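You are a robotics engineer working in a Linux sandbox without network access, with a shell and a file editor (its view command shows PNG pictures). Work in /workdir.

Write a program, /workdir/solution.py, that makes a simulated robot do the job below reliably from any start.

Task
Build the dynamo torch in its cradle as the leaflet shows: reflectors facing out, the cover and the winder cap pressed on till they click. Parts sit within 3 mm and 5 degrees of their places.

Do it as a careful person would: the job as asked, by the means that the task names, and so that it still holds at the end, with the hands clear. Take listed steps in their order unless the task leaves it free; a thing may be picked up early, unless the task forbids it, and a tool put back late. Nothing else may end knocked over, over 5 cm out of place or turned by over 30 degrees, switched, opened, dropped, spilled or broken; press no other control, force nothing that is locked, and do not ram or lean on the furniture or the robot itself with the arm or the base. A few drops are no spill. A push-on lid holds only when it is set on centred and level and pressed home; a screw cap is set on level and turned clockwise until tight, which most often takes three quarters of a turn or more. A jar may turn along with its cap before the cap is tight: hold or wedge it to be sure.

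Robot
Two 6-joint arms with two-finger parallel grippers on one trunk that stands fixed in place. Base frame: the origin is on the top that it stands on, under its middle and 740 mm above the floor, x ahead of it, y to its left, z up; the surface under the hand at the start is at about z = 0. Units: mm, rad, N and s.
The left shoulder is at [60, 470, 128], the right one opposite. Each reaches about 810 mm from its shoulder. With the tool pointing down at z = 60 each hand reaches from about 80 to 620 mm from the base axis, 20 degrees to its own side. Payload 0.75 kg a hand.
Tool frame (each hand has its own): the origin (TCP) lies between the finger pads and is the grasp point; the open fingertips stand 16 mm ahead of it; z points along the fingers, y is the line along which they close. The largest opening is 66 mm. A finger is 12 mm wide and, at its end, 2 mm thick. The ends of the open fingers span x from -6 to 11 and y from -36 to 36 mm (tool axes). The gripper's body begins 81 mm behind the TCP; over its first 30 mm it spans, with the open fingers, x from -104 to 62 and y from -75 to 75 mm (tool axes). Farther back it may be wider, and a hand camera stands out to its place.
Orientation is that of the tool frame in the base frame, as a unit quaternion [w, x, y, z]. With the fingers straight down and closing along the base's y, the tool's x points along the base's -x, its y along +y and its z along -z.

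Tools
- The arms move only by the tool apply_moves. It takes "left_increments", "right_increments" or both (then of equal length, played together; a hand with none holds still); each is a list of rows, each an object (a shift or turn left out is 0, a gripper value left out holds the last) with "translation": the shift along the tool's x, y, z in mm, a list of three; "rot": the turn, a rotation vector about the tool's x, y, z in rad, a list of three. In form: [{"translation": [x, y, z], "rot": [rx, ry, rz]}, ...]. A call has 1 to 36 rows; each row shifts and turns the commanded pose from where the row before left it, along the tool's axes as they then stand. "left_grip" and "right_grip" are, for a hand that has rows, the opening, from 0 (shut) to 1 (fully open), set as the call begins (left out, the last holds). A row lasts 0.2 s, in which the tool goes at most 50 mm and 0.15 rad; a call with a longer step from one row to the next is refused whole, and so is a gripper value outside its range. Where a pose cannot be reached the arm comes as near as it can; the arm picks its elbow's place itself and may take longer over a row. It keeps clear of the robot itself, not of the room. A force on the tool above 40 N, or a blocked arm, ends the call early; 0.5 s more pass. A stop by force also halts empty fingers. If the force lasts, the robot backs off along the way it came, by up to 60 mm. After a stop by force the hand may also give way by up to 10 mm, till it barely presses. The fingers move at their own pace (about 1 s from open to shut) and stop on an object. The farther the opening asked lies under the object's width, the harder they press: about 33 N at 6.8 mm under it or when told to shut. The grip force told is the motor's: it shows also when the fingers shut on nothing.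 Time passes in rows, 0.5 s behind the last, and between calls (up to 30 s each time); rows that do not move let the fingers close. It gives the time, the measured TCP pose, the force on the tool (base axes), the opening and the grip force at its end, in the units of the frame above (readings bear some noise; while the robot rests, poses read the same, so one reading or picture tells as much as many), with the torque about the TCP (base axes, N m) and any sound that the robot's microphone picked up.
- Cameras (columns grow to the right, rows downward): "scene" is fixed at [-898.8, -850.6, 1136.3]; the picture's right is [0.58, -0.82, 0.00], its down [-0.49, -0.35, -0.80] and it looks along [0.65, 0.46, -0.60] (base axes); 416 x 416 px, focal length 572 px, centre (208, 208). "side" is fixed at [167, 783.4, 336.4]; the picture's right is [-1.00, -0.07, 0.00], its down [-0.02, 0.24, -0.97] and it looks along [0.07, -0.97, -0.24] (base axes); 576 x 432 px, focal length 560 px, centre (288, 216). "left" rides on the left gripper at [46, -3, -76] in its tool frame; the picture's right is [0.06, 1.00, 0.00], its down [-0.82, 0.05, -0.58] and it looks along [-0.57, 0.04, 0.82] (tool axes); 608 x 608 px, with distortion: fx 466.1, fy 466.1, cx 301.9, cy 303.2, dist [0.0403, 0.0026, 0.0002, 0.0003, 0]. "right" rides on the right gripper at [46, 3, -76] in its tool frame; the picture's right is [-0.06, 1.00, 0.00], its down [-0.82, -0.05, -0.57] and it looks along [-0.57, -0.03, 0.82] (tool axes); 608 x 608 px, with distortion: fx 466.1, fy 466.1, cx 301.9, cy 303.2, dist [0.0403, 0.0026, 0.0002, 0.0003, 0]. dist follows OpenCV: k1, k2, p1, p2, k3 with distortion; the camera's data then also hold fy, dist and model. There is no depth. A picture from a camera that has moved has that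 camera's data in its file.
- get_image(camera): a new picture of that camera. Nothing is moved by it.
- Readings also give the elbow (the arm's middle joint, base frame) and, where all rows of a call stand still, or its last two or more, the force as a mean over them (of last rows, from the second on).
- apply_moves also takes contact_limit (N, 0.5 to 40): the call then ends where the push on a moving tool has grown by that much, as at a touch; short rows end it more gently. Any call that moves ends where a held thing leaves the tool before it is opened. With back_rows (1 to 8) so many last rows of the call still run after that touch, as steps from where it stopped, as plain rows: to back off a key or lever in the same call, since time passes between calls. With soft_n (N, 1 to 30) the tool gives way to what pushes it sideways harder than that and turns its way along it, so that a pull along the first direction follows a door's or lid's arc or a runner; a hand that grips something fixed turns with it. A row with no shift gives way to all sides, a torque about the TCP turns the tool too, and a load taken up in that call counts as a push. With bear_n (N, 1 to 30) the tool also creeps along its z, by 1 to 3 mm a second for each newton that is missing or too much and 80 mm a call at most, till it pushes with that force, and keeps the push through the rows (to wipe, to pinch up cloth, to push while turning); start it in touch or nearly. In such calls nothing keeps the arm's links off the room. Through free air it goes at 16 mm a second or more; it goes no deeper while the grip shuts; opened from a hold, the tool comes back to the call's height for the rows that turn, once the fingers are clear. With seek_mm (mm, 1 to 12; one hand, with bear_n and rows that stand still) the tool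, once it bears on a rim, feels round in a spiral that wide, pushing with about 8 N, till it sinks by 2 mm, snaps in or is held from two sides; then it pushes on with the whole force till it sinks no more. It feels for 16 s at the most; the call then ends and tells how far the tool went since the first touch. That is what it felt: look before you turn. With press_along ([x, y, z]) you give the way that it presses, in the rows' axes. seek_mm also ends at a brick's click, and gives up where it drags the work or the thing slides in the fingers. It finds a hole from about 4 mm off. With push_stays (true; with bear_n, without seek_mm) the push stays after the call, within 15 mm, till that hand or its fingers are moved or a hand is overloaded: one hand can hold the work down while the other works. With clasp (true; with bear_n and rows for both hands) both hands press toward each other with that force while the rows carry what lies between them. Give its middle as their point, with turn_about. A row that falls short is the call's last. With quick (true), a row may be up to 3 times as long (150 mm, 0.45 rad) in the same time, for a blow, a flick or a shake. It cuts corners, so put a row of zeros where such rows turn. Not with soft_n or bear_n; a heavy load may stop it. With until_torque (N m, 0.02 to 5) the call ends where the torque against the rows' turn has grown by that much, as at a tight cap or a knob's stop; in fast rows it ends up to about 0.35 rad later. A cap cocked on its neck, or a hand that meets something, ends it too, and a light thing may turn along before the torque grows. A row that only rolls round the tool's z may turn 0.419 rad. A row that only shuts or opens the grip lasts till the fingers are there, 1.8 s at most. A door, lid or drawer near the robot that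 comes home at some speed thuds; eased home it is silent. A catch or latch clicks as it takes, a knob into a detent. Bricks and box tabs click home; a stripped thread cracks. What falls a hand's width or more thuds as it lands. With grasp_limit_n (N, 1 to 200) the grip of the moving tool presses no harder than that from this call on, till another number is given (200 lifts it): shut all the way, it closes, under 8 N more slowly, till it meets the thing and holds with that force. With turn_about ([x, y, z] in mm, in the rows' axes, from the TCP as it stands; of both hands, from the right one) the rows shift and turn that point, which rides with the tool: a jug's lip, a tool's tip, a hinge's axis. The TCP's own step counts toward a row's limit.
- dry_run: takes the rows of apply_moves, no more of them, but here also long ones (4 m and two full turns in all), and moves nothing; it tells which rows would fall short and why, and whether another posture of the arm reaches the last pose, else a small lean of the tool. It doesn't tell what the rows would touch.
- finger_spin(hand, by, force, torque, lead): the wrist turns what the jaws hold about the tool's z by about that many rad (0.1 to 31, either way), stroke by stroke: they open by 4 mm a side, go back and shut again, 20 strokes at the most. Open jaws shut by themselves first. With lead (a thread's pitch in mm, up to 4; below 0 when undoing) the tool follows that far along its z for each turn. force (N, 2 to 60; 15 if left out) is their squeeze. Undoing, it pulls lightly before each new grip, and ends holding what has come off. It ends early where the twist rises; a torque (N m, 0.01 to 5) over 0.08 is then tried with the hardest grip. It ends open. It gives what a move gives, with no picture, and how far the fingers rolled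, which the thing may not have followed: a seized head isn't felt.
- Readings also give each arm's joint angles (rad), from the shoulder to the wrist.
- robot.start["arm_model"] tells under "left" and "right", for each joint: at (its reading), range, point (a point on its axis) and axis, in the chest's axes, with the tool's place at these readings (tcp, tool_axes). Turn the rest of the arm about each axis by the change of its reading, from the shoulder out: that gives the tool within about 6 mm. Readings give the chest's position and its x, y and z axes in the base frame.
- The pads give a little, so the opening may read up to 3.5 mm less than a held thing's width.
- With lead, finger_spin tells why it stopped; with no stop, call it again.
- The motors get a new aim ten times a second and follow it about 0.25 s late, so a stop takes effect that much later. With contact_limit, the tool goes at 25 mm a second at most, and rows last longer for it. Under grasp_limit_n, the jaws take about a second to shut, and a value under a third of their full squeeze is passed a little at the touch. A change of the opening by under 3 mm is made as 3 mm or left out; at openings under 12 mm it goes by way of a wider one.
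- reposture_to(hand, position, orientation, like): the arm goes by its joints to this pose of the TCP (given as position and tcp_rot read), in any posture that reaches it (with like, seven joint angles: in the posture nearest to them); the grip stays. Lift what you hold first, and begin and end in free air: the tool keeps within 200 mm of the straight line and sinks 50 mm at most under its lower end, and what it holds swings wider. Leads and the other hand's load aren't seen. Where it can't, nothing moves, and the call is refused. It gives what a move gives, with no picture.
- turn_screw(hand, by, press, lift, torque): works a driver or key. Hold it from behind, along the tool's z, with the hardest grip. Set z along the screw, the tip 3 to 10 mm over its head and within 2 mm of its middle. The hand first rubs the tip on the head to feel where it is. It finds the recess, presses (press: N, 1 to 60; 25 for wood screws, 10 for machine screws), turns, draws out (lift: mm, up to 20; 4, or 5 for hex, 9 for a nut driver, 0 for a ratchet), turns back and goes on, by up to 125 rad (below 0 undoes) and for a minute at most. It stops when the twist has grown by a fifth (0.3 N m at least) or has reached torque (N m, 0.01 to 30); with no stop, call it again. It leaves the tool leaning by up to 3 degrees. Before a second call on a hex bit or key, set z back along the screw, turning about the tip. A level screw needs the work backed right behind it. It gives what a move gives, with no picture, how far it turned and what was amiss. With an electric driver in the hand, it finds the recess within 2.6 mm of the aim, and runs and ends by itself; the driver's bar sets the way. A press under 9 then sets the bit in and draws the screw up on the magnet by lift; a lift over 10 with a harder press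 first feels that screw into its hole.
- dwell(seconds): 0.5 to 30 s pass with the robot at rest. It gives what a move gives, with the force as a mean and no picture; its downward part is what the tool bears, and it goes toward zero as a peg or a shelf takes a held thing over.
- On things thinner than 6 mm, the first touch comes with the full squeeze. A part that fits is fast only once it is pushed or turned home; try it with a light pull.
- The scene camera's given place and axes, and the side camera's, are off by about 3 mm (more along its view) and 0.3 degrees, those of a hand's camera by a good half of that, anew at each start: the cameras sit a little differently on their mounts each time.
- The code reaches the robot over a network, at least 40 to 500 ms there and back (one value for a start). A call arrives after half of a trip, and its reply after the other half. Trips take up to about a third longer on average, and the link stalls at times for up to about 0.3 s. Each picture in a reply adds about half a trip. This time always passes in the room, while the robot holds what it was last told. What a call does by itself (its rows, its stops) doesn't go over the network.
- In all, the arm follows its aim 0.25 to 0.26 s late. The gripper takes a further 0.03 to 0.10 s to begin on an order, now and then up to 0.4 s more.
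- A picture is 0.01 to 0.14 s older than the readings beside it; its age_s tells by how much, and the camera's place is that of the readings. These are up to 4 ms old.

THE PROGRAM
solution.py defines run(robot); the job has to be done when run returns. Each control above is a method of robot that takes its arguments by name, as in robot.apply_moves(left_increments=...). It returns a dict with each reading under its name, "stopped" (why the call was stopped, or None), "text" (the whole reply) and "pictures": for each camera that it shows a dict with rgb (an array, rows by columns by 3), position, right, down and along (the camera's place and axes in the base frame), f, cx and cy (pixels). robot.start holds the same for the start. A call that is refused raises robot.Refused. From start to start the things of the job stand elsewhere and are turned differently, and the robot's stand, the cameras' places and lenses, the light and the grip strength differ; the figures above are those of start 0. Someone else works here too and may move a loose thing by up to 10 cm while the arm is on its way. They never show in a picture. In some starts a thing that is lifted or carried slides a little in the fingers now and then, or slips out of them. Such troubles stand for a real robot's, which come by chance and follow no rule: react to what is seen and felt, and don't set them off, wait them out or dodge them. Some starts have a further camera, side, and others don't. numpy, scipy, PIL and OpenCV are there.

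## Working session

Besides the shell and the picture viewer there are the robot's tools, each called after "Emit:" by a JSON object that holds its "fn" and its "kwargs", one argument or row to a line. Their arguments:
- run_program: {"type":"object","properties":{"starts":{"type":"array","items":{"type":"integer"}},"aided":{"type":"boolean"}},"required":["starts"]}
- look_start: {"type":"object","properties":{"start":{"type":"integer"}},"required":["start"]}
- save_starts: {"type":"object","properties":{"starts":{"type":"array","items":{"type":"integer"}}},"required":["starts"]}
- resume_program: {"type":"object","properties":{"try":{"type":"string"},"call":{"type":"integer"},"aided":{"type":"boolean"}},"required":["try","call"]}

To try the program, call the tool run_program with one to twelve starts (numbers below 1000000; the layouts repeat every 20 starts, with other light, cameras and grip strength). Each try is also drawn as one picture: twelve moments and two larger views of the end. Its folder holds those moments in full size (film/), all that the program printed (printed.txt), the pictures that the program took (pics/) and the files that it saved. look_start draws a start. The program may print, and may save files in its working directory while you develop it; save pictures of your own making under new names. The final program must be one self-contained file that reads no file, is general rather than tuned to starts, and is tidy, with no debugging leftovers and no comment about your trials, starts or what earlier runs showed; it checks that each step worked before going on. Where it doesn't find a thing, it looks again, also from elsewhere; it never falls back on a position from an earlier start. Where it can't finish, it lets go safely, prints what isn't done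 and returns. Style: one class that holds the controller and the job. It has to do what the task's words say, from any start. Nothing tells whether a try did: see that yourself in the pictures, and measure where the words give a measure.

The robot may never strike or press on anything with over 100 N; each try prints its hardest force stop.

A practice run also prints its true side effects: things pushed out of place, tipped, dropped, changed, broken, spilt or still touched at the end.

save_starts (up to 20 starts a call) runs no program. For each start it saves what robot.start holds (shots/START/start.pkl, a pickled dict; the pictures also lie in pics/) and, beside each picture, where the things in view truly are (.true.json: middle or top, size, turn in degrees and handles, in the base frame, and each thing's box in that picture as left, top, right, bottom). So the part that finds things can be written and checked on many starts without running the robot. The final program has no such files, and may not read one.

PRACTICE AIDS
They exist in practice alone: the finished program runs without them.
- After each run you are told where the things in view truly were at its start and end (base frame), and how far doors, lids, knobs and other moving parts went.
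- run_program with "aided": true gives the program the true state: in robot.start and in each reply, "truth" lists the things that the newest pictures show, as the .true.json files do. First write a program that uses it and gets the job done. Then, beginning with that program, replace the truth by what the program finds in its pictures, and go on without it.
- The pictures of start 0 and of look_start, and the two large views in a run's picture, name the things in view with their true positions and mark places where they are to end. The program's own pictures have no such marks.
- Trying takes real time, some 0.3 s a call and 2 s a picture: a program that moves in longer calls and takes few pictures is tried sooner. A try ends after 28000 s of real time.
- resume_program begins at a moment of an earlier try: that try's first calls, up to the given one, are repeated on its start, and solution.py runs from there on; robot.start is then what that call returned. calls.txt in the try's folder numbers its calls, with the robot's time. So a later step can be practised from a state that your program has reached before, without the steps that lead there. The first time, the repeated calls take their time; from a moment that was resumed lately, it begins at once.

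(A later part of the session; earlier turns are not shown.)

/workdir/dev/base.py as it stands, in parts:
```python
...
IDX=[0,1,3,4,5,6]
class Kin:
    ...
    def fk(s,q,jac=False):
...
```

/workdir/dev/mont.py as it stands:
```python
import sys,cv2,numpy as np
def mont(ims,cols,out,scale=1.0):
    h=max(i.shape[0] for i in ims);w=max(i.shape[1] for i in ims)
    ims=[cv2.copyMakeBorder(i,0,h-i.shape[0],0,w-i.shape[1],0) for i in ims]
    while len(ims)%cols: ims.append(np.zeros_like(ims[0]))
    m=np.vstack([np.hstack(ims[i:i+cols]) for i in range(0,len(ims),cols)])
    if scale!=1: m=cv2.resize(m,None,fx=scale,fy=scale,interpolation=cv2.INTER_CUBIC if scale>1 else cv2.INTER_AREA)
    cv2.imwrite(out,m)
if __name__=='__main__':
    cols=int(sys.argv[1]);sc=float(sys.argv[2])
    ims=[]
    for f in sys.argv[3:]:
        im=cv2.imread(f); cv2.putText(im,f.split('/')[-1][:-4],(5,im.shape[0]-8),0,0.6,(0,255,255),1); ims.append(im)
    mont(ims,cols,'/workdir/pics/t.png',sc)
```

```bash
cd /workdir; head -50 runs/004_start1/printed.txt | cut -c1-170; cat > dev/a2.py <<'E'
import sys;sys.path.insert(0,'/workdir/dev')
from base import *
st=pickle.load(open('/workdir/shots/1/start.pkl','rb'))
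fr=pickle.load(open('/workdir/runs/004_start1/fr.pkl','rb'))
k=Kin(st['arm_model']['left'])
np.set_printoptions(precision=1,suppress=True,linewidth=170)
for i,(qc,l) in enumerate(fr[:172]):
    q=np.array(l['left_joint angles'])[IDX]
    p,R,J,_=k.fk(q,True)
    tau=J.T@np.r_[np.array(l['left_ft_force'])/1000,l['left_wrist_torque']]
    j=min(i//28,5)
    if i%2==0: print(i,j,'cmd %.0f q %.0f'%((qc[j]-fr[0][0][j])*1000,(q[j]-fr[0][0][j])*1000),(qc-q)*1000,tau*10)
E
python3 dev/a2.py
```

```text
 right t 2.2 cmd [ 300. -300.  250.] err [-0.6  2.  -1.3] rot [ 0.34 -0.23 -0.11] F [5.0, 4.8, 2.7] stop None []
 left t 5.3 cmd [230.  80. 130.] err [ 3.3 -0.3  3.9] rot [-0.57 -0.57  0.97] F [1.2, -1.9, 4.3] stop None []
time: 6.2
left_position: [232.5, 82.0, 108.4]
left_tcp_rot: [-0.002, 0.703, 0.711, 0.003]
left_ft_force: [0.4, -1.1, 3.2]
left_wrist_torque: [0.15, -0.02, 0.03]
left_opening: 65.9
left_grip_force: 0.1
left_joint angles: [1.155, 0.279, 0.0, 1.602, -0.005, 1.265, -0.403]
left_elbow: [116.9, 342.0, 400.1]
right_position: [298.9, -298.2, 248.4]
right_tcp_rot: [0.001, 0.0, 1.0, 0.003]
right_ft_force: [5.5, 3.6, 2.4]
right_wrist_torque: [0.0, -0.13, -0.07]
right_opening: 65.9
right_grip_force: 0.2
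right_joint angles: [0.62, -0.218, 0.0, 1.74, 0.005, 1.614, 0.62]
right_elbow: [55.0, -474.1, 434.0]
chest position: [-0.0, 0.0, 128.0]
chest axes: [[1.0, 0.0, 0.0], [0.0, 1.0, 0.0], [0.0, 0.0, 1.0]]
 right t 217.1 cmd [ 300. -330.  250.] err [-0.7  2.5  0.2] rot [ 0.46 -0.23 -0.11] F [6.3, 3.9, 2.5] stop None []
 left t 218.2 cmd [233.    88.6  152.61] err [ -4.     3.8  -18.01] rot [2.59 1.3  0.16] F [-0.6, 0.1, -4.5] stop None []
 left t 219.4 cmd [233.    63.4   98.19] err [-2.5   4.5  -3.19] rot [ 0.89  0.41 -0.16] F [0.2, 0.1, 2.8] stop None []
 left t 221.2 cmd [233.    27.82 161.57] err [  0.1    4.38 -10.87] rot [1.17 0.42 0.34] F [-4.7, 16.7, -5.7] stop None []
 left t 223.8 cmd [197.22  73.78 152.61] err [  1.08   2.12 -12.91] rot [ 1.66  0.43 -0.28] F [4.0, -9.3, 1.7] stop None []
 left t 225.8 cmd [182.4   38.   152.61] err [ -1.5    7.   -10.21] rot [ 1.26  0.34 -0.46] F [-2.0, 9.9, -2.2] stop None []
 left t 227.5 cmd [243.18  38.   161.57] err [-1.18  5.9  -9.47] rot [1.63 0.07 0.46] F [-6.8, 10.3, -2.7] stop None []
 left t 231.9 cmd [268.78  73.78 152.61] err [ -3.08   0.12 -14.61] rot [ 2.01  0.83 -0.18] F [3.4, -11.3, 2.0] stop None []
 left t 233.9 cmd [283.6   38.   152.61] err [ -2.7    5.5  -10.41] rot [1.49 0.69 0.57] F [-6.0, 11.4, -3.0] stop None []
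 left t 235.4 cmd [235.19  38.   161.92] err [ -2.29   0.7  -16.12] rot [ 1.89  1.23 -0.13] F [3.0, -11.9, 1.2] stop None []
 left t 238.9 cmd [233.  139.9 118.8] err [-3.4  1.5 -8.5] rot [ 1.49  0.58 -1.13] F [4.6, -6.1, -0.6] stop None []
 left t 240.5 cmd [233.    87.    80.05] err [-4.5   6.7  -7.65] rot [ 0.89  0.73 -0.16] F [-2.3, 8.5, -0.5] stop None []
 left t 242.0 cmd [233.    25.4   98.19] err [ -2.7    7.7  -10.99] rot [ 1.21  0.73 -0.08] F [-2.5, 10.4, -1.4] stop None []
 left t 244.2 cmd [280. 200. 160.] err [ -1.5  -2.2 -10.7] rot [0.81 0.97 0.16] F [5.2, -5.9, -0.2] stop None []
 left t 247.3 cmd [300. 330. 250.] err [ -3.   -0.7 -11. ] rot [ 1.03  1.6  -1.03] F [-0.6, -0.9, -4.7] stop None []
 right t 250.4 cmd [233.   -12.6  152.61] err [ 0.9  -1.4   1.29] rot [-0.08 -0.41 -0.49] F [-3.8, -11.5, -2.9] stop None []
 right t 251.7 cmd [233.    12.6   98.19] err [ 2.7  -3.9   2.11] rot [-0.32 -0.32 -0.08] F [-4.5, -12.0, -2.3] stop None []
 right t 253.3 cmd [233.    48.18 161.57] err [  3.9  -18.68 -28.67] rot [12.42 -0.18 -0.46] F [-3.2, -9.8, -2.1] stop None []
 right t 255.6 cmd [197.22   2.22 152.61] err [  4.58 -15.12 -45.81] rot [11.81 -0.32  0.04] F [4.6, 10.1, 0.3] stop None []
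 right t 257.7 cmd [182.4   38.   152.61] err [  3.9  -19.6  -32.91] rot [12.17 -0.34  0.11] F [-2.3, -10.6, -2.7] stop None []
 right t 259.4 cmd [243.18  38.   161.57] err [  0.72 -19.2  -33.07] rot [11.98 -0.73 -0.07] F [-6.7, -10.9, -2.2] stop None []
 right t 263.7 cmd [268.78   2.22 152.61] err [ -0.18 -13.72 -46.81] rot [11.4   0.24  0.11] F [4.8, 10.6, 1.0] stop None []
 right t 265.8 cmd [283.6   38.   152.61] err [  0.7  -18.   -32.31] rot [12.17 -0.11 -0.34] F [-5.2, -11.4, -1.8] stop None []
 right t 267.3 cmd [235.19  38.   161.92] err [  0.01 -17.3  -40.02] rot [11.6  0.2  0.3] F [2.7, 11.5, 1.5] stop None []
 right t 270.8 cmd [233.  -63.9 118.8] err [  0.2  -4.  -56.8] rot [12.1  -0.35  0.84] F [3.4, 7.4, -1.8] stop None []
 right t 272.6 cmd [233.    53.    80.05] err [  4.1   -4.5  -28.25] rot [12.5  -0.32  0.16] F [-3.1, -10.4, -0.8] stop None []
 right t 274.1 cmd [233.   -25.4   98.19] err [  1.2   -1.5  -50.19] rot [11.85 -0.16  0.41] F [3.7, 9.5, -0.1] stop None []
 right t 276.3 cmd [ 280. -200.  160.] err [  1.6  -8.  -86.3] rot [12.74 -0.08  0.32] F [5.1, 5.6, -0.9] stop None []
0 0 cmd 0 q -8 [ 7.9 -8.3 -6.6 -0.3  0.1  0.4] [ 1.4 -4.4  3.4  0.3  4.3  0.8]
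2 0 cmd 10 q 6 [ 3.9 -8.3 -6.6 -0.3  3.1  0.4] [ -3.   -7.5 -14.   -1.1  -5.7  -0.2]
4 0 cmd 20 q 18 [ 1.9 -6.3 -6.6  1.7 -3.9 -3.6] [-4.1 -4.1  4.9 -2.   4.8 -0.9]
6 0 cmd 30 q 27 [ 2.9 -6.3 -7.6  1.7 -3.9 -3.6] [-1.8 -5.4  1.9 -0.7  4.7 -0. ]
8 0 cmd 30 q 34 [-4.1 -6.3 -7.6  1.7  1.1 -3.6] [  1.5  -9.1 -10.    1.1  -2.    0.6]
10 0 cmd 20 q 25 [-5.1 -6.3 -6.6  1.7  0.1 -1.6] [-1.4 -4.5 -1.4 -0.8  0.5  0.3]
12 0 cmd 10 q 17 [-7.1 -8.3 -6.6 -0.3  0.1  2.4] [ -1.2  -9.4 -14.6  -0.7  -4.8  -0.6]
14 0 cmd 0 q 3 [-3.1 -8.3 -6.6 -2.3 -1.9  2.4] [ 3.2 -7.7 -1.7  1.3  1.6  0.8]
16 0 cmd -10 q -4 [-6.1 -8.3 -6.6 -2.3  0.1  2.4] [  0.7 -10.3 -17.9   1.3  -6.9   0.8]
18 0 cmd -20 q -15 [-5.1 -8.3 -6.6  1.7 -3.9  0.4] [ 2.4 -5.7  1.6  0.3  3.1 -0.3]
20 0 cmd -30 q -24 [ -6.1  -8.3 -11.6   1.7   1.1   0.4] [  1.5  -6.1 -21.2   0.4 -11.5  -0.1]
22 0 cmd -30 q -29 [ -1.1  -8.3 -13.6   1.7   1.1   0.4] [ 1.4 -2.7 -3.6 -0.  -2.3 -0.9]
24 0 cmd -20 q -24 [  3.9  -8.3 -13.6   1.7   0.1   0.4] [-2.8 -5.5 -1.5 -1.5  1.5 -0.1]
26 0 cmd -10 q -15 [  4.9  -8.3 -13.6   1.7   0.1  -1.6] [-2.4 -1.   1.9 -1.1  1.5  0.1]
28 1 cmd 5 q 8 [  2.9  -3.3 -14.6   1.7   5.1  -1.6] [ -2.7 -12.9 -17.4  -1.6  -5.4  -0.4]
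30 1 cmd 15 q 15 [  2.9  -0.3 -18.6   1.7   3.1  -3.6] [-0.6 -5.4  5.8 -0.9  6.7 -1. ]
32 1 cmd 25 q 27 [  2.9  -2.3 -18.6   1.7   1.1  -3.6] [-5.4 -1.4 12.4 -2.7  8.8 -0.4]
34 1 cmd 35 q 34 [  2.9   0.7 -18.6  -0.3   5.1  -3.6] [ 0.5 -3.3  6.3 -0.5  5.6 -0.2]
36 1 cmd 35 q 36 [  2.9  -1.3 -18.6  -0.3   7.1  -3.6] [-2.1 -2.4  4.6 -1.8  3.5 -0.4]
38 1 cmd 25 q 36 [  2.9 -11.3 -18.6  -2.3  -1.9   2.4] [ 3.   1.7 -0.   1.4 -0.4  0.6]
40 1 cmd 15 q 36 [  2.9 -21.3 -18.6  -0.3   1.1   2.4] [-2.5  8.2 -3.9 -1.7 -7.9 -0.6]
42 1 cmd 5 q 33 [  2.9 -28.3 -18.6   1.7  -3.9   2.4] [-1.6 18.9  8.6 -0.8 -3.  -0.5]
44 1 cmd -5 q 17 [  2.9 -22.3 -18.6  -0.3   3.1   2.4] [-3.3  9.6 -5.7 -2.1 -9.1 -0.8]
46 1 cmd -15 q 13 [  2.9 -28.3 -18.6   1.7  -5.9   0.4] [-2.8 16.3  9.8 -1.  -1.6 -0.4]
48 1 cmd -25 q 0 [  2.9 -25.3 -18.6  -0.3   1.1   0.4] [ -1.1   6.5  -8.7  -0.  -10.3  -0.2]
50 1 cmd -25 q -7 [  2.9 -18.3 -18.6  -0.3   3.1   0.4] [-3.4  4.  -8.7 -1.9 -9.   0.1]
52 1 cmd -15 q -7 [  2.9  -8.3 -18.6  -0.3   0.1   0.4] [-5.5  1.   9.5 -2.8  5.9 -0.4]
54 1 cmd -5 q -4 [  2.9  -1.3 -16.6  -2.3   3.1   0.4] [-2.7 -2.1 12.9 -1.9  9.4 -0.1]
56 2 cmd 5 q 19 [  0.9  -1.3 -13.6  -0.3   3.1  -3.6] [ -1.9  -7.7 -10.8  -1.2  -3.1  -1. ]
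58 2 cmd 15 q 22 [ 0.9 -3.3 -6.6  2.7 -5.9 -4.6] [-2.6 -8.  -1.7 -2.3  2.  -0.9]
60 2 cmd 25 q 36 [  0.9  -3.3 -10.6   2.7   7.1  -4.6] [ -2.5 -12.7 -16.1  -1.8  -5.8   0.1]
62 2 cmd 35 q 42 [ 0.9 -3.3 -6.6  1.7  0.1 -1.6] [ -1.7 -15.6 -18.4  -1.3  -4.6  -0.6]
64 2 cmd 35 q 52 [  0.9  -3.3 -16.6  -0.3   1.1  -1.6] [-3.9  0.6 14.7 -2.7  9.2 -0.5]
66 2 cmd 25 q 47 [ -1.1  -5.3 -21.6   1.7  -1.9  -4.6] [-1.1  7.7 29.8  0.3 16.2 -0.2]
68 2 cmd 15 q 40 [ -1.1  -5.3 -24.6  -0.3   5.1  -4.6] [ 3.1  4.   7.2  1.2  3.9 -0.4]
70 2 cmd 5 q 28 [ -1.1  -5.3 -22.6  -0.3  -3.9  -4.6] [ 1.7 10.9 29.7  0.5 15.1 -0.1]
72 2 cmd -5 q 22 [ -1.1  -5.3 -26.6  -0.3   1.1  -4.6] [-0.4 12.2 29.9 -0.1 14.8 -0.3]
74 2 cmd -15 q 10 [ -1.1  -5.3 -24.6  -0.3   1.1  -4.6] [-3.  10.3 29.3 -1.4 15.  -0.1]
76 2 cmd -25 q -2 [ -1.1  -5.3 -22.6  -3.3  -3.9  -4.6] [ 3.2  8.3 31.1  1.7 18.1  0.7]
78 2 cmd -25 q -7 [ -1.1  -5.3 -17.6  -2.3   5.1  -4.6] [ 0.7 -6.2 -9.3 -0.6 -2.9  0.2]
80 2 cmd -15 q -4 [ -1.1  -5.3 -10.6  -0.3   0.1  -3.6] [ 2.3 -7.6 -5.4  2.6 -0.8  0.9]
82 2 cmd -5 q 8 [ -1.1  -5.3 -12.6  -2.3   3.1  -3.6] [  2.1  -7.6 -13.6   0.9  -5.2   0.6]
84 3 cmd 10 q 9 [ -1.1  -5.3 -11.6   0.7   0.1  -3.6] [-1.6 -6.8 -6.9 -0.9 -0.9  0.6]
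86 3 cmd 30 q 30 [ -1.1  -5.3 -11.6  -0.3   0.1  -3.6] [ 0.5 -6.9 -6.1  0.1 -0.4  0.6]
88 3 cmd 50 q 49 [ -1.1  -5.3 -11.6   0.7   0.1  -3.6] [-1.1 -5.1 -5.  -0.9 -0.4  0.6]
90 3 cmd 70 q 68 [ -1.1  -5.3 -11.6   1.7  -1.9  -3.6] [ 0.7  0.6 13.7 -0.6  8.7  0.7]
92 3 cmd 70 q 72 [ -1.1  -5.3 -11.6  -2.3   5.1  -3.6] [  1.   -9.1 -13.9   1.2  -4.4  -0.5]
94 3 cmd 50 q 51 [ -1.1  -5.3 -11.6  -1.3   1.1  -3.6] [-0.7 -5.2 -0.5 -0.5  2.9 -0.5]
96 3 cmd 30 q 33 [ -1.1  -5.3 -11.6  -3.3   3.1   0.4] [ -1.4 -12.3 -19.1   0.1  -6.7  -0.2]
98 3 cmd 10 q 16 [ -1.1  -5.3 -13.6  -6.3   5.1   0.4] [ -3.6  -5.3 -10.7  -1.3  -5.1  -0.1]
100 3 cmd -10 q -10 [ -1.1  -5.3 -13.6  -0.3   3.1  -3.6] [-0.5 -3.  -1.6  0.  -0.8 -0.6]
102 3 cmd -30 q -23 [ -1.1  -5.3 -13.6  -7.3   1.1  -1.6] [ 0.2 -4.  -1.6  1.4  0.2  1.2]
104 3 cmd -50 q -45 [ -1.1  -5.3 -13.6  -5.3   0.1  -1.6] [-1.9 -2.2  9.1 -0.8  6.8 -0.6]
106 3 cmd -50 q -58 [ -1.1  -5.3 -13.6   7.7   3.1  -1.6] [ -3.2 -13.5 -19.8  -3.2  -6.9  -1. ]
108 3 cmd -30 q -35 [ -1.1  -5.3 -13.6   4.7   1.1  -1.6] [-0.7 -4.9 -7.9 -0.4 -2.8  0.8]
110 3 cmd -10 q -14 [ -1.1  -5.3 -13.6   3.7   1.1  -1.6] [-0.4 -5.3 -2.2 -0.   0.4  0.7]
112 4 cmd 10 q 2 [ -1.1  -5.3 -13.6   1.7   8.1  -1.6] [ -2.1  -8.4 -14.8  -2.   -7.2  -0.3]
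114 4 cmd 30 q 25 [ -1.1  -5.3 -13.6  -0.3   5.1  -1.6] [ 3.4 -5.7 -8.3  1.2 -2.7  0.1]
116 4 cmd 50 q 44 [ -1.1  -5.3 -13.6  -0.3   6.1  -1.6] [ 2.   0.1  0.1  0.4 -0.5  0.1]
118 4 cmd 70 q 68 [ -1.1  -6.3 -13.6   1.7   2.1  -1.6] [-1.4  1.5 16.  -0.8  9.9  0. ]
120 4 cmd 70 q 72 [ -1.1  -6.3 -13.6  -0.3  -1.9  -1.6] [-0.3  0.7  7.9 -0.1  6.  -0.2]
122 4 cmd 50 q 49 [ -1.1  -6.3 -13.6  -0.3   1.1  -1.6] [ -0.2  -9.4 -11.5   0.1  -2.8  -0.2]
124 4 cmd 30 q 27 [ -1.1  -6.3 -13.6   1.7   3.1  -3.6] [  0.1  -2.8 -10.7  -0.6  -5.5  -0.1]
126 4 cmd 10 q 11 [ -1.1  -6.3 -13.6  -2.3  -0.9  -3.6] [ 3.4 -5.  -7.1  1.2 -2.   0.6]
128 4 cmd -10 q -15 [ -1.1  -6.3 -14.6  -0.3   5.1  -3.6] [ -0.2 -13.7 -25.   -0.8 -10.3  -0.2]
130 4 cmd -30 q -31 [ -1.1  -6.3 -14.6  -0.3   1.1  -1.6] [ -0.3  -7.5 -10.4  -0.7  -3.4  -0.2]
132 4 cmd -50 q -49 [ -1.1  -6.3 -14.6  -0.3  -0.9  -1.6] [-0.4 -0.8  3.  -0.6  3.7  0.3]
134 4 cmd -50 q -59 [ -1.1  -6.3 -14.6  -2.3   9.1  -1.6] [-2.8 -3.6 -9.2 -1.2 -4.5 -0.1]
136 4 cmd -30 q -33 [ -1.1  -6.3 -14.6  -0.3   3.1  -3.6] [ 0.9 -1.7  3.7  1.   2.8  0.3]
138 4 cmd -10 q -19 [ -1.1  -6.3 -14.6   1.7   9.1  -3.6] [ -2.5  -7.7 -14.1  -1.9  -7.2  -0.1]
140 5 cmd 10 q 7 [ -1.1  -6.3 -14.6  -0.3  -1.9   3.4] [ 4.1 -7.8  3.3  1.2  6.7 -0.8]
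142 5 cmd 30 q 23 [ -1.1  -6.3 -14.6  -0.3  -1.9   7.4] [-3.4 -1.6 11.7 -2.5  9.3 -1.2]
144 5 cmd 50 q 45 [ -1.1  -6.3 -14.6   1.7   5.1   5.4] [ 1.1 -3.9  4.   0.1  4.9 -0.8]
146 5 cmd 70 q 63 [ -1.1  -6.3 -14.6   1.7   5.1   7.4] [ 2.6 -4.2 -9.1  0.3 -4.3 -1.2]
148 5 cmd 70 q 75 [ -1.1  -6.3 -14.6   1.7   5.1  -4.6] [-4.6 -2.  -2.1 -2.2 -0.8  0. ]
150 5 cmd 50 q 58 [ -1.1  -6.3 -14.6   1.7   7.1  -7.6] [ -4.1  -7.4 -14.8  -0.8  -6.1   1.2]
152 5 cmd 30 q 44 [ -1.1  -6.3 -14.6  -0.3   0.1 -13.6] [ 0.5 -3.3  5.   1.5  4.4  1. ]
154 5 cmd 10 q 19 [ -1.1  -6.3 -14.6  -0.3   0.1  -8.6] [ 0.2 -0.5  7.3  0.8  4.8  0.6]
156 5 cmd -10 q -2 [ -1.1  -6.3 -14.6  -0.3   0.1  -7.6] [-2.5  2.4 10.5 -0.8  5.6  0.6]
158 5 cmd -30 q -24 [ -1.1  -6.3 -14.6  -0.3   0.1  -5.6] [ 0.6 -0.3  7.3  1.1  5.   0.8]
160 5 cmd -50 q -40 [ -1.1  -6.3 -14.6  -0.3   0.1  -9.6] [-4.1 -3.   4.1 -0.6  4.9  1.2]
162 5 cmd -50 q -51 [ -1.1  -6.3 -14.6  -0.3   0.1   1.4] [ 1.5 -1.6  2.1  1.   2.1  0.1]
164 5 cmd -30 q -38 [ -1.1  -6.3 -14.6  -0.3   0.1   8.4] [-6.4  3.   7.  -3.4  3.3 -1.1]
166 5 cmd -10 q -12 [ -1.1  -6.3 -14.6  -0.3   0.1   2.4] [ 0.7 -3.6  0.2 -0.6  1.5 -0.7]
168 5 cmd 0 q -2 [ -1.1  -6.3 -14.6  -0.3   0.1   2.4] [ 2.5 -1.9  2.9 -0.1  2.5 -1.2]
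170 5 cmd 0 q -2 [ -1.1  -6.3 -14.6  -0.3   0.1   2.4] [ 0.9  1.8  5.3 -0.5  2.4 -0.9]
```

```bash
cd /workdir; cat > dev/a2.py <<'E'
import sys;sys.path.insert(0,'/workdir/dev')
from base import *
st=pickle.load(open('/workdir/shots/1/start.pkl','rb'))
fr=pickle.load(open('/workdir/runs/004_start1/fr.pkl','rb'))
k=Kin(st['arm_model']['left'])
np.set_printoptions(precision=1,suppress=True,linewidth=170)
for i,(qc,l) in enumerate(fr):
    q=np.array(l['left_joint angles'])[IDX]
    p,R,J,_=k.fk(q,True)
    tau=J.T@np.r_[np.array(l['left_ft_force'])/1000,l['left_wrist_torque']]
    dq=(qc-fr[i-1][0])*1000
    if 96<=i<112 or 166<=i<200: print(i,l['time'],'dq',dq,'e',(qc-q)*1000,'tau',tau*10,l['left_position'],l['left_ft_force'])
print(fr[170][1]['text'])
E
python3 dev/a2.py
```

```text
96 89.3 dq [  0.   0.   0. -10.   0.   0.] e [ -1.1  -5.3 -11.6  -3.3   3.1   0.4] tau [ -1.4 -12.3 -19.1   0.1  -6.7  -0.2] [222.5, 79.6, 104.4] [1.9, -3.6, 3.0]
97 90.1 dq [  0.   0.   0. -10.   0.   0.] e [ -1.1  -5.3 -11.6  -4.3   5.1   0.4] tau [  1.1 -12.  -16.7   1.1  -5.   -0.3] [224.5, 80.7, 104.0] [1.1, -3.1, 3.0]
98 91.0 dq [  0.   0.   0. -10.   0.   0.] e [ -1.1  -5.3 -13.6  -6.3   5.1   0.4] tau [ -3.6  -5.3 -10.7  -1.3  -5.1  -0.1] [225.8, 81.2, 103.9] [1.8, -2.0, 1.1]
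99 91.8 dq [  0.   0.   0. -10.   0.   0.] e [ -1.1  -5.3 -13.6  -5.3   5.1   0.4] tau [ -1.4 -13.  -14.5  -0.7  -4.3  -0.8] [227.7, 82.1, 103.8] [1.3, -1.7, 2.9]
100 92.7 dq [  0.   0.   0. -10.   0.   0.] e [ -1.1  -5.3 -13.6  -0.3   3.1  -3.6] tau [-0.5 -3.  -1.6  0.  -0.8 -0.6] [230.2, 83.8, 103.8] [0.1, 0.4, 0.4]
101 93.5 dq [  0.   0.   0. -10.   0.   0.] e [ -1.1  -5.3 -13.6  -3.3   1.1  -4.6] tau [-1.6  0.9  7.3  0.6  4.4  1.1] [231.0, 84.4, 104.1] [-0.9, 2.3, -0.2]
102 94.4 dq [  0.   0.   0. -10.   0.   0.] e [ -1.1  -5.3 -13.6  -7.3   1.1  -1.6] tau [ 0.2 -4.  -1.6  1.4  0.2  1.2] [232.1, 84.8, 104.1] [-0.5, 0.3, 0.8]
103 95.2 dq [  0.   0.   0. -10.   0.   0.] e [ -1.1  -5.3 -13.6  -5.3   1.1  -1.6] tau [-0.4  1.1  7.2  0.4  3.7 -0.5] [234.4, 85.8, 104.0] [-0.8, 2.3, -0.4]
104 96.1 dq [  0.   0.   0. -10.   0.   0.] e [ -1.1  -5.3 -13.6  -5.3   0.1  -1.6] tau [-1.9 -2.2  9.1 -0.8  6.8 -0.6] [236.0, 87.1, 104.1] [-1.1, 3.8, 0.5]
105 96.9 dq [  0.   0.   0. -10.   0.   0.] e [ -1.1  -5.3 -13.6  -6.3   0.1  -1.6] tau [ 0.9 -1.4  5.3  0.9  3.6 -0.4] [237.5, 87.8, 104.2] [-1.1, 2.1, 0.2]
106 97.8 dq [ 0.  0.  0. 10.  0.  0.] e [ -1.1  -5.3 -13.6   7.7   3.1  -1.6] tau [ -3.2 -13.5 -19.8  -3.2  -6.9  -1. ] [238.2, 87.4, 104.4] [2.6, -3.2, 3.2]
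107 98.6 dq [ 0.  0.  0. 10.  0.  0.] e [ -1.1  -5.3 -13.6   4.7   3.1  -1.6] tau [  1.2  -9.9 -19.9  -0.1  -8.7   0.4] [236.2, 86.2, 103.8] [1.7, -4.6, 2.3]
108 99.5 dq [ 0.  0.  0. 10.  0.  0.] e [ -1.1  -5.3 -13.6   4.7   1.1  -1.6] tau [-0.7 -4.9 -7.9 -0.4 -2.8  0.8] [234.3, 85.7, 103.7] [0.7, -1.6, 1.2]
109 100.3 dq [ 0.  0.  0. 10.  0.  0.] e [ -1.1  -5.3 -13.6   3.7   1.1  -1.6] tau [ 2.6 -1.6 -0.3  0.6 -0.1 -0.1] [232.6, 85.2, 103.9] [-0.7, 0.1, 0.2]
110 101.2 dq [ 0.  0.  0. 10.  0.  0.] e [ -1.1  -5.3 -13.6   3.7   1.1  -1.6] tau [-0.4 -5.3 -2.2 -0.   0.4  0.7] [230.5, 84.3, 103.8] [-0.3, 0.5, 1.1]
111 102.0 dq [ 0.  0.  0. 10.  0.  0.] e [ -1.1  -5.3 -13.6   2.7   1.1  -1.6] tau [ 3.9 -8.5 -3.1  1.8  1.3  0.7] [228.5, 83.5, 103.7] [-1.4, 0.5, 1.9]
166 149.3 dq [ 0.  0.  0.  0.  0. 10.] e [ -1.1  -6.3 -14.6  -0.3   0.1   2.4] tau [ 0.7 -3.6  0.2 -0.6  1.5 -0.7] [228.0, 84.0, 102.7] [-0.4, 0.9, 0.8]
167 150.2 dq [ 0.  0.  0.  0.  0. 10.] e [ -1.1  -6.3 -14.6  -0.3   0.1   5.4] tau [ 4.7  0.   4.   1.1  2.6 -1. ] [228.0, 84.0, 102.7] [-1.4, 1.0, 0.0]
168 152.8 dq [0. 0. 0. 0. 0. 0.] e [ -1.1  -6.3 -14.6  -0.3   0.1   2.4] tau [ 2.5 -1.9  2.9 -0.1  2.5 -1.2] [228.0, 84.0, 102.7] [-0.9, 1.3, 0.4]
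169 155.5 dq [0. 0. 0. 0. 0. 0.] e [ -1.1  -6.3 -14.6  -0.3   0.1   2.4] tau [ 2.9 -5.5  3.7  0.4  4.8 -1. ] [228.0, 84.0, 102.7] [-1.5, 2.3, 1.3]
170 158.1 dq [0. 0. 0. 0. 0. 0.] e [ -1.1  -6.3 -14.6  -0.3   0.1   2.4] tau [ 0.9  1.8  5.3 -0.5  2.4 -0.9] [228.0, 84.0, 102.7] [-0.6, 1.4, -0.5]
171 160.7 dq [0. 0. 0. 0. 0. 0.] e [ -1.1  -6.3 -14.6  -0.3   0.1   2.4] tau [-0.9 -4.6  4.  -0.9  4.6 -0.6] [228.0, 84.0, 102.7] [-0.7, 2.5, 1.1]
172 161.6 dq [  3.1  -3.3  16.    2.6 -13.4   9. ] e [ 2.1 -9.6 -4.6  2.3 -5.3  5.4] tau [ -4.1 -12.6 -20.7  -2.5  -7.8  -0.9] [228.0, 83.5, 101.3] [2.9, -3.7, 3.0]
173 162.4 dq [ 29.5  27.  -33.6 -34.3  -2.2  -8. ] e [ -1.5  -2.6 -25.2  -1.9  -1.5  -2.6] tau [ 2.1  6.1 30.8  1.7 19.8 -0.3] [222.1, 76.7, 96.4] [-4.0, 8.6, -0.5]
174 163.5 dq [-90.7 -29.1 -13.6  13.3   2.   -8.9] e [ -5.2 -22.8 -30.8   4.4   5.5  -4.5] tau [-2.2 20.3 12.5 -1.  -1.2  0.9] [255.8, 88.1, 102.8] [0.4, -0.1, -4.9]
175 164.5 dq [68.4 31.5 27.9 52.5 -3.  16.7] e [ -2.8  -1.3 -10.9   3.9   4.5  -2.8] tau [ -1.5 -12.4  -9.7  -2.1  -0.9  -1.2] [220.3, 74.5, 96.2] [0.8, -0.3, 2.9]
176 165.4 dq [ 12.3 -23.7 -15.4 -57.2   5.2  -3.3] e [  0.5 -25.  -26.2  -2.3   5.7  -6.1] tau [-1.7 17.5 13.3  0.6  0.3  0.8] [225.4, 77.6, 96.1] [-0.1, 0.8, -4.3]
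177 166.2 dq [-47.8  -7.6  14.6  36.6  16.8   3.4] e [ -5.3 -25.6  -8.6   4.2   3.5  -4.7] tau [  2.6   4.  -17.1   0.4 -14.8  -0.8] [235.1, 84.6, 99.7] [2.5, -6.5, -1.6]
178 167.2 dq [  8.9   2.   23.6  23.8 -36.8  29. ] e [  0.6 -23.6  -4.    6.   -3.4   3.2] tau [ -1.   -4.1 -24.8  -1.8 -14.9  -1.2] [230.1, 82.2, 94.3] [3.7, -7.1, 0.6]
179 168.0 dq [ 50.   22.8 -13.  -45.2  67.9  11.2] e [ -0.4  -4.8 -24.   -3.1   8.6   0.4] tau [-1.6  6.4 29.1 -0.7 17.1 -0.6] [211.9, 89.1, 92.1] [-2.8, 8.5, -0.9]
180 168.9 dq [ 11.4  13.3   2.3 -22.4 -36.6 -32.6] e [ -1.   -7.4 -18.7  -0.5  -6.   -9.2] tau [-1.3  8.5 32.2  1.2 19.8  1. ] [213.7, 84.6, 85.8] [-3.4, 8.7, -0.8]
181 169.7 dq [-77.2 -23.    1.8  47.6 -29.5 -33. ] e [ -1.3 -24.4 -14.9   7.1   5.5  -7.2] tau [ -5.   -0.3 -30.9  -1.8 -21.    0.7] [239.3, 85.9, 88.1] [5.6, -9.6, -0.7]
182 170.6 dq [ 21.3 -39.1  32.7 -29.8  37.8  10.1] e [  6.  -27.6  -8.2  -5.7   6.3   3.9] tau [ -3.5  -1.3 -26.8  -0.9 -19.3   0.6] [231.5, 97.7, 96.9] [4.4, -7.9, -0.7]
183 171.4 dq [ 50.5  62.3 -27.7 -42.7  -6.9  23.6] e [ -1.5  -0.3 -32.8  -4.4   8.4   1.5] tau [ 1.4  6.7 28.5  1.2 17.2 -0.9] [217.7, 90.0, 83.1] [-3.4, 7.8, -0.6]
184 172.3 dq [-14.5 -48.5  29.7  22.1 -17.8   6.3] e [ -7.  -25.8 -10.1   1.7   4.6   5.8] tau [  1.4  -6.1 -33.5  -1.5 -20.1  -1.2] [218.8, 89.1, 89.9] [4.0, -9.7, 0.7]
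185 173.1 dq [-23.9  65.5 -40.8  17.2   7.1 -50.7] e [ -6.8  -2.3 -30.9   0.9   7.7  -7.9] tau [ 1.1  9.  31.6  0.7 18.3  0.5] [226.3, 88.1, 78.3] [-4.0, 8.2, -1.0]
186 174.0 dq [-33.2 -34.3   9.8  48.2  -9.4  69.5] e [ -6.  -27.6 -20.1   2.1   5.2   4.6] tau [  1.2   5.2 -15.1  -0.7 -12.3  -0.9] [232.4, 88.1, 82.6] [2.7, -6.1, -1.7]
187 174.8 dq [ 24.8  23.6 -25.3 -50.8  25.1 -16.4] e [  0.8  -2.  -31.5  -4.7  11.4  -8.8] tau [-1.8  7.7 29.7  0.9 16.7  1.4] [233.1, 88.3, 86.6] [-3.6, 8.2, -1.2]
188 175.9 dq [ 11.2 -54.  -22.7 -16.7   6.3  -1. ] e [  2.  -27.  -24.2  -2.3   1.7  -4.9] tau [-1.  19.4 15.3  1.1  0.7  1. ] [235.0, 81.5, 108.0] [-0.4, 0.9, -4.8]
189 176.7 dq [ -8.1 -12.2  55.4   3.  -30.4  -9.2] e [ -6.2 -21.2 -13.8   0.7   6.3  -9.1] tau [  4.7  -2.9 -30.2   1.8 -19.6   0.6] [232.9, 87.0, 102.4] [3.0, -9.7, 0.2]
190 177.6 dq [-52.1  36.5 -36.4  34.7  15.9 -10.5] e [ -1.3   1.3 -35.2   2.4  12.2  -5.6] tau [-3.9 12.6 36.4 -1.2 19.3  1. ] [249.7, 92.7, 100.9] [-3.9, 9.3, -2.5]
191 178.7 dq [ 73.6 -28.6  50.1  15.4  23.   24.1] e [  4.3 -24.3 -11.1  -1.1  10.2   3.5] tau [ -1.7   2.3 -26.3  -2.4 -20.6  -1.1] [215.1, 91.2, 95.3] [4.3, -8.7, -1.6]
192 179.5 dq [  2.3  40.1 -33.6 -53.8 -24.5 -48.4] e [  4.6   0.8 -25.8  -6.    1.7  -2.9] tau [-4.5  7.3 30.4  0.1 19.2  1.4] [226.5, 87.0, 93.0] [-2.9, 8.5, -0.7]
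193 180.3 dq [-55.3 -14.6 -16.1   9.9 -22.7  25.9] e [ -1.6 -17.9 -27.9   4.   -2.    7.1] tau [-1.4 15.4 18.7 -0.7  7.  -0.4] [248.7, 88.3, 96.0] [-0.9, 2.8, -3.1]
194 181.4 dq [44.5 26.6 13.9 51.8 61.1 22. ] e [  2.9  -1.3 -15.    4.8   7.2   6.1] tau [-0.1 -7.4 -2.2 -1.5  1.2 -0.9] [219.6, 87.5, 91.6] [-0.2, 1.1, 1.6]
195 182.4 dq [-68.1  -2.3   8.8 -15.5 -25.8 -19.2] e [ -4.2  -7.6 -15.2   0.3   3.4  -6. ] tau [  1.   -8.2 -18.7   2.2  -8.4   1.4] [245.4, 97.0, 87.9] [1.7, -4.7, 1.8]
196 183.6 dq [ 67.1 -39.7 -56.  -13.3 -29.4  17.4] e [  1.9 -21.3 -31.2  -1.    2.    6.4] tau [-4.6 22.3 16.9 -1.3  2.3 -0.7] [231.4, 70.8, 109.5] [0.9, 1.0, -4.9]
197 184.5 dq [-15.2  11.1  26.3 -10.   19.8 -64.1] e [ -2.3 -10.2 -11.9  -3.1   7.8  -6.7] tau [  2.2  -5.2 -13.8   2.4  -8.2   1. ] [235.4, 77.8, 107.5] [0.8, -3.6, 0.8]
198 185.3 dq [ 14.7  -4.7  -8.4 -47.2  13.1  29.7] e [  6.5 -15.  -22.3  -8.3  10.9   6.9] tau [-2.7  3.4 -5.1 -1.5 -5.9 -1.1] [239.7, 82.3, 107.5] [1.9, -2.0, -1.1]
199 186.2 dq [-20.8  -3.3  75.1  58.7 -10.7 -29.7] e [ -5.3 -18.2  -8.2   7.5   3.3 -10.8] tau [  4.1  -3.6 -25.9   1.6 -15.5   0.7] [228.1, 96.4, 90.5] [2.4, -8.2, 0.4]
time: 158.1
left_position: [228.0, 84.0, 102.7]
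left_tcp_rot: [-0.011, 0.708, 0.706, 0.004]
left_ft_force: [-0.6, 1.4, -0.5]
left_mean force: [-0.65, 1.43, 0.58]
left_wrist_torque: [-0.05, -0.05, -0.09]
left_opening: 65.9
left_grip_force: 0.1
left_joint angles: [1.161, 0.284, 0.0, 1.614, 0.0, 1.265, -0.414]
left_elbow: [115.9, 340.0, 399.0]
right_position: [298.8, -298.5, 248.8]
right_tcp_rot: [0.001, 0.0, 1.0, 0.003]
right_ft_force: [5.4, 4.8, 3.1]
right_mean force: [4.77, 4.57, 2.94]
right_wrist_torque: [0.0, -0.12, -0.09]
right_opening: 65.9
right_grip_force: 0.1
right_joint angles: [0.62, -0.218, 0.0, 1.74, 0.005, 1.614, 0.62]
right_elbow: [55.0, -474.1, 434.0]
chest position: [-0.0, 0.0, 128.0]
chest axes: [[1.0, 0.0, 0.0], [0.0, 1.0, 0.0], [0.0, 0.0, 1.0]]
```

```bash
cd /workdir; python3 -c "
import sys;sys.path.insert(0,'dev')
from mont import *
import pickle
log=pickle.load(open('runs/004_start1/log.pkl','rb'))
ims=[np.ascontiguousarray(r['pictures'][c]['rgb'][:,:,::-1]) for t,c,r,l in log]
for i,im in enumerate(ims): cv2.putText(im,str(i),(280,590),0,1,(0,255,255),2)
mont(ims,6,'pics/t.png',0.5)
"
```

```text
(no output)
```

View /workdir/pics/t.png

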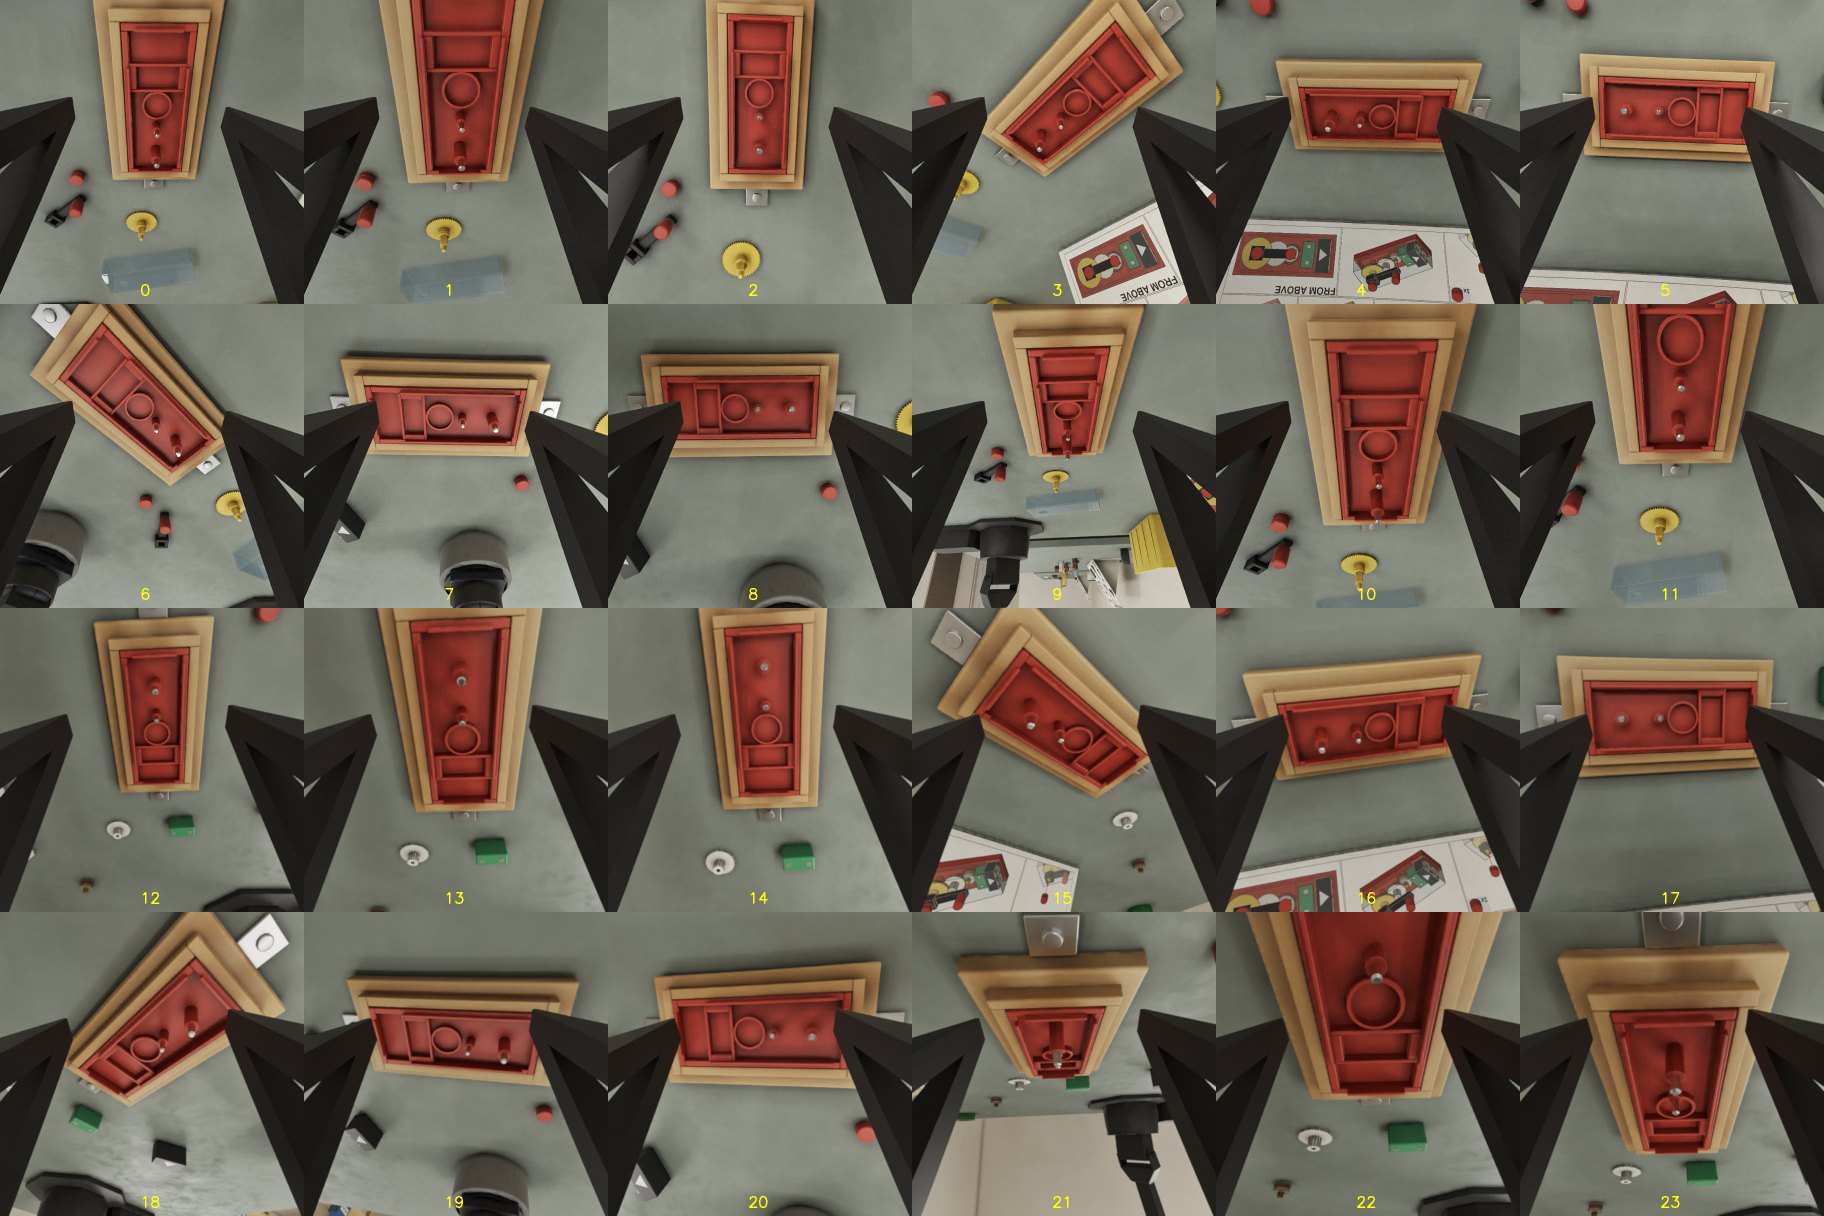

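```bash
cd /workdir; python3 -c "
import sys;sys.path.insert(0,'dev')
from mont import *
import pickle
log=pickle.load(open('runs/004_start1/log.pkl','rb'))
ims=[np.ascontiguousarray(r['pictures'][c]['rgb'][:,:,::-1]) for t,c,r,l in log]
def crop(im,x,y,w,h,s): return cv2.resize(np.ascontiguousarray(im[y:y+h,x:x+w]),None,fx=s,fy=s,interpolation=cv2.INTER_CUBIC)
g=lambda im:(255*(im/255.)**0.7).astype(np.uint8)
mont([g(crop(ims[10],160,0,330,470,2.6)),g(crop(ims[23],130,60,380,440,2.6))],2,'pics/t.png')
"
```

```text
(no output)
```

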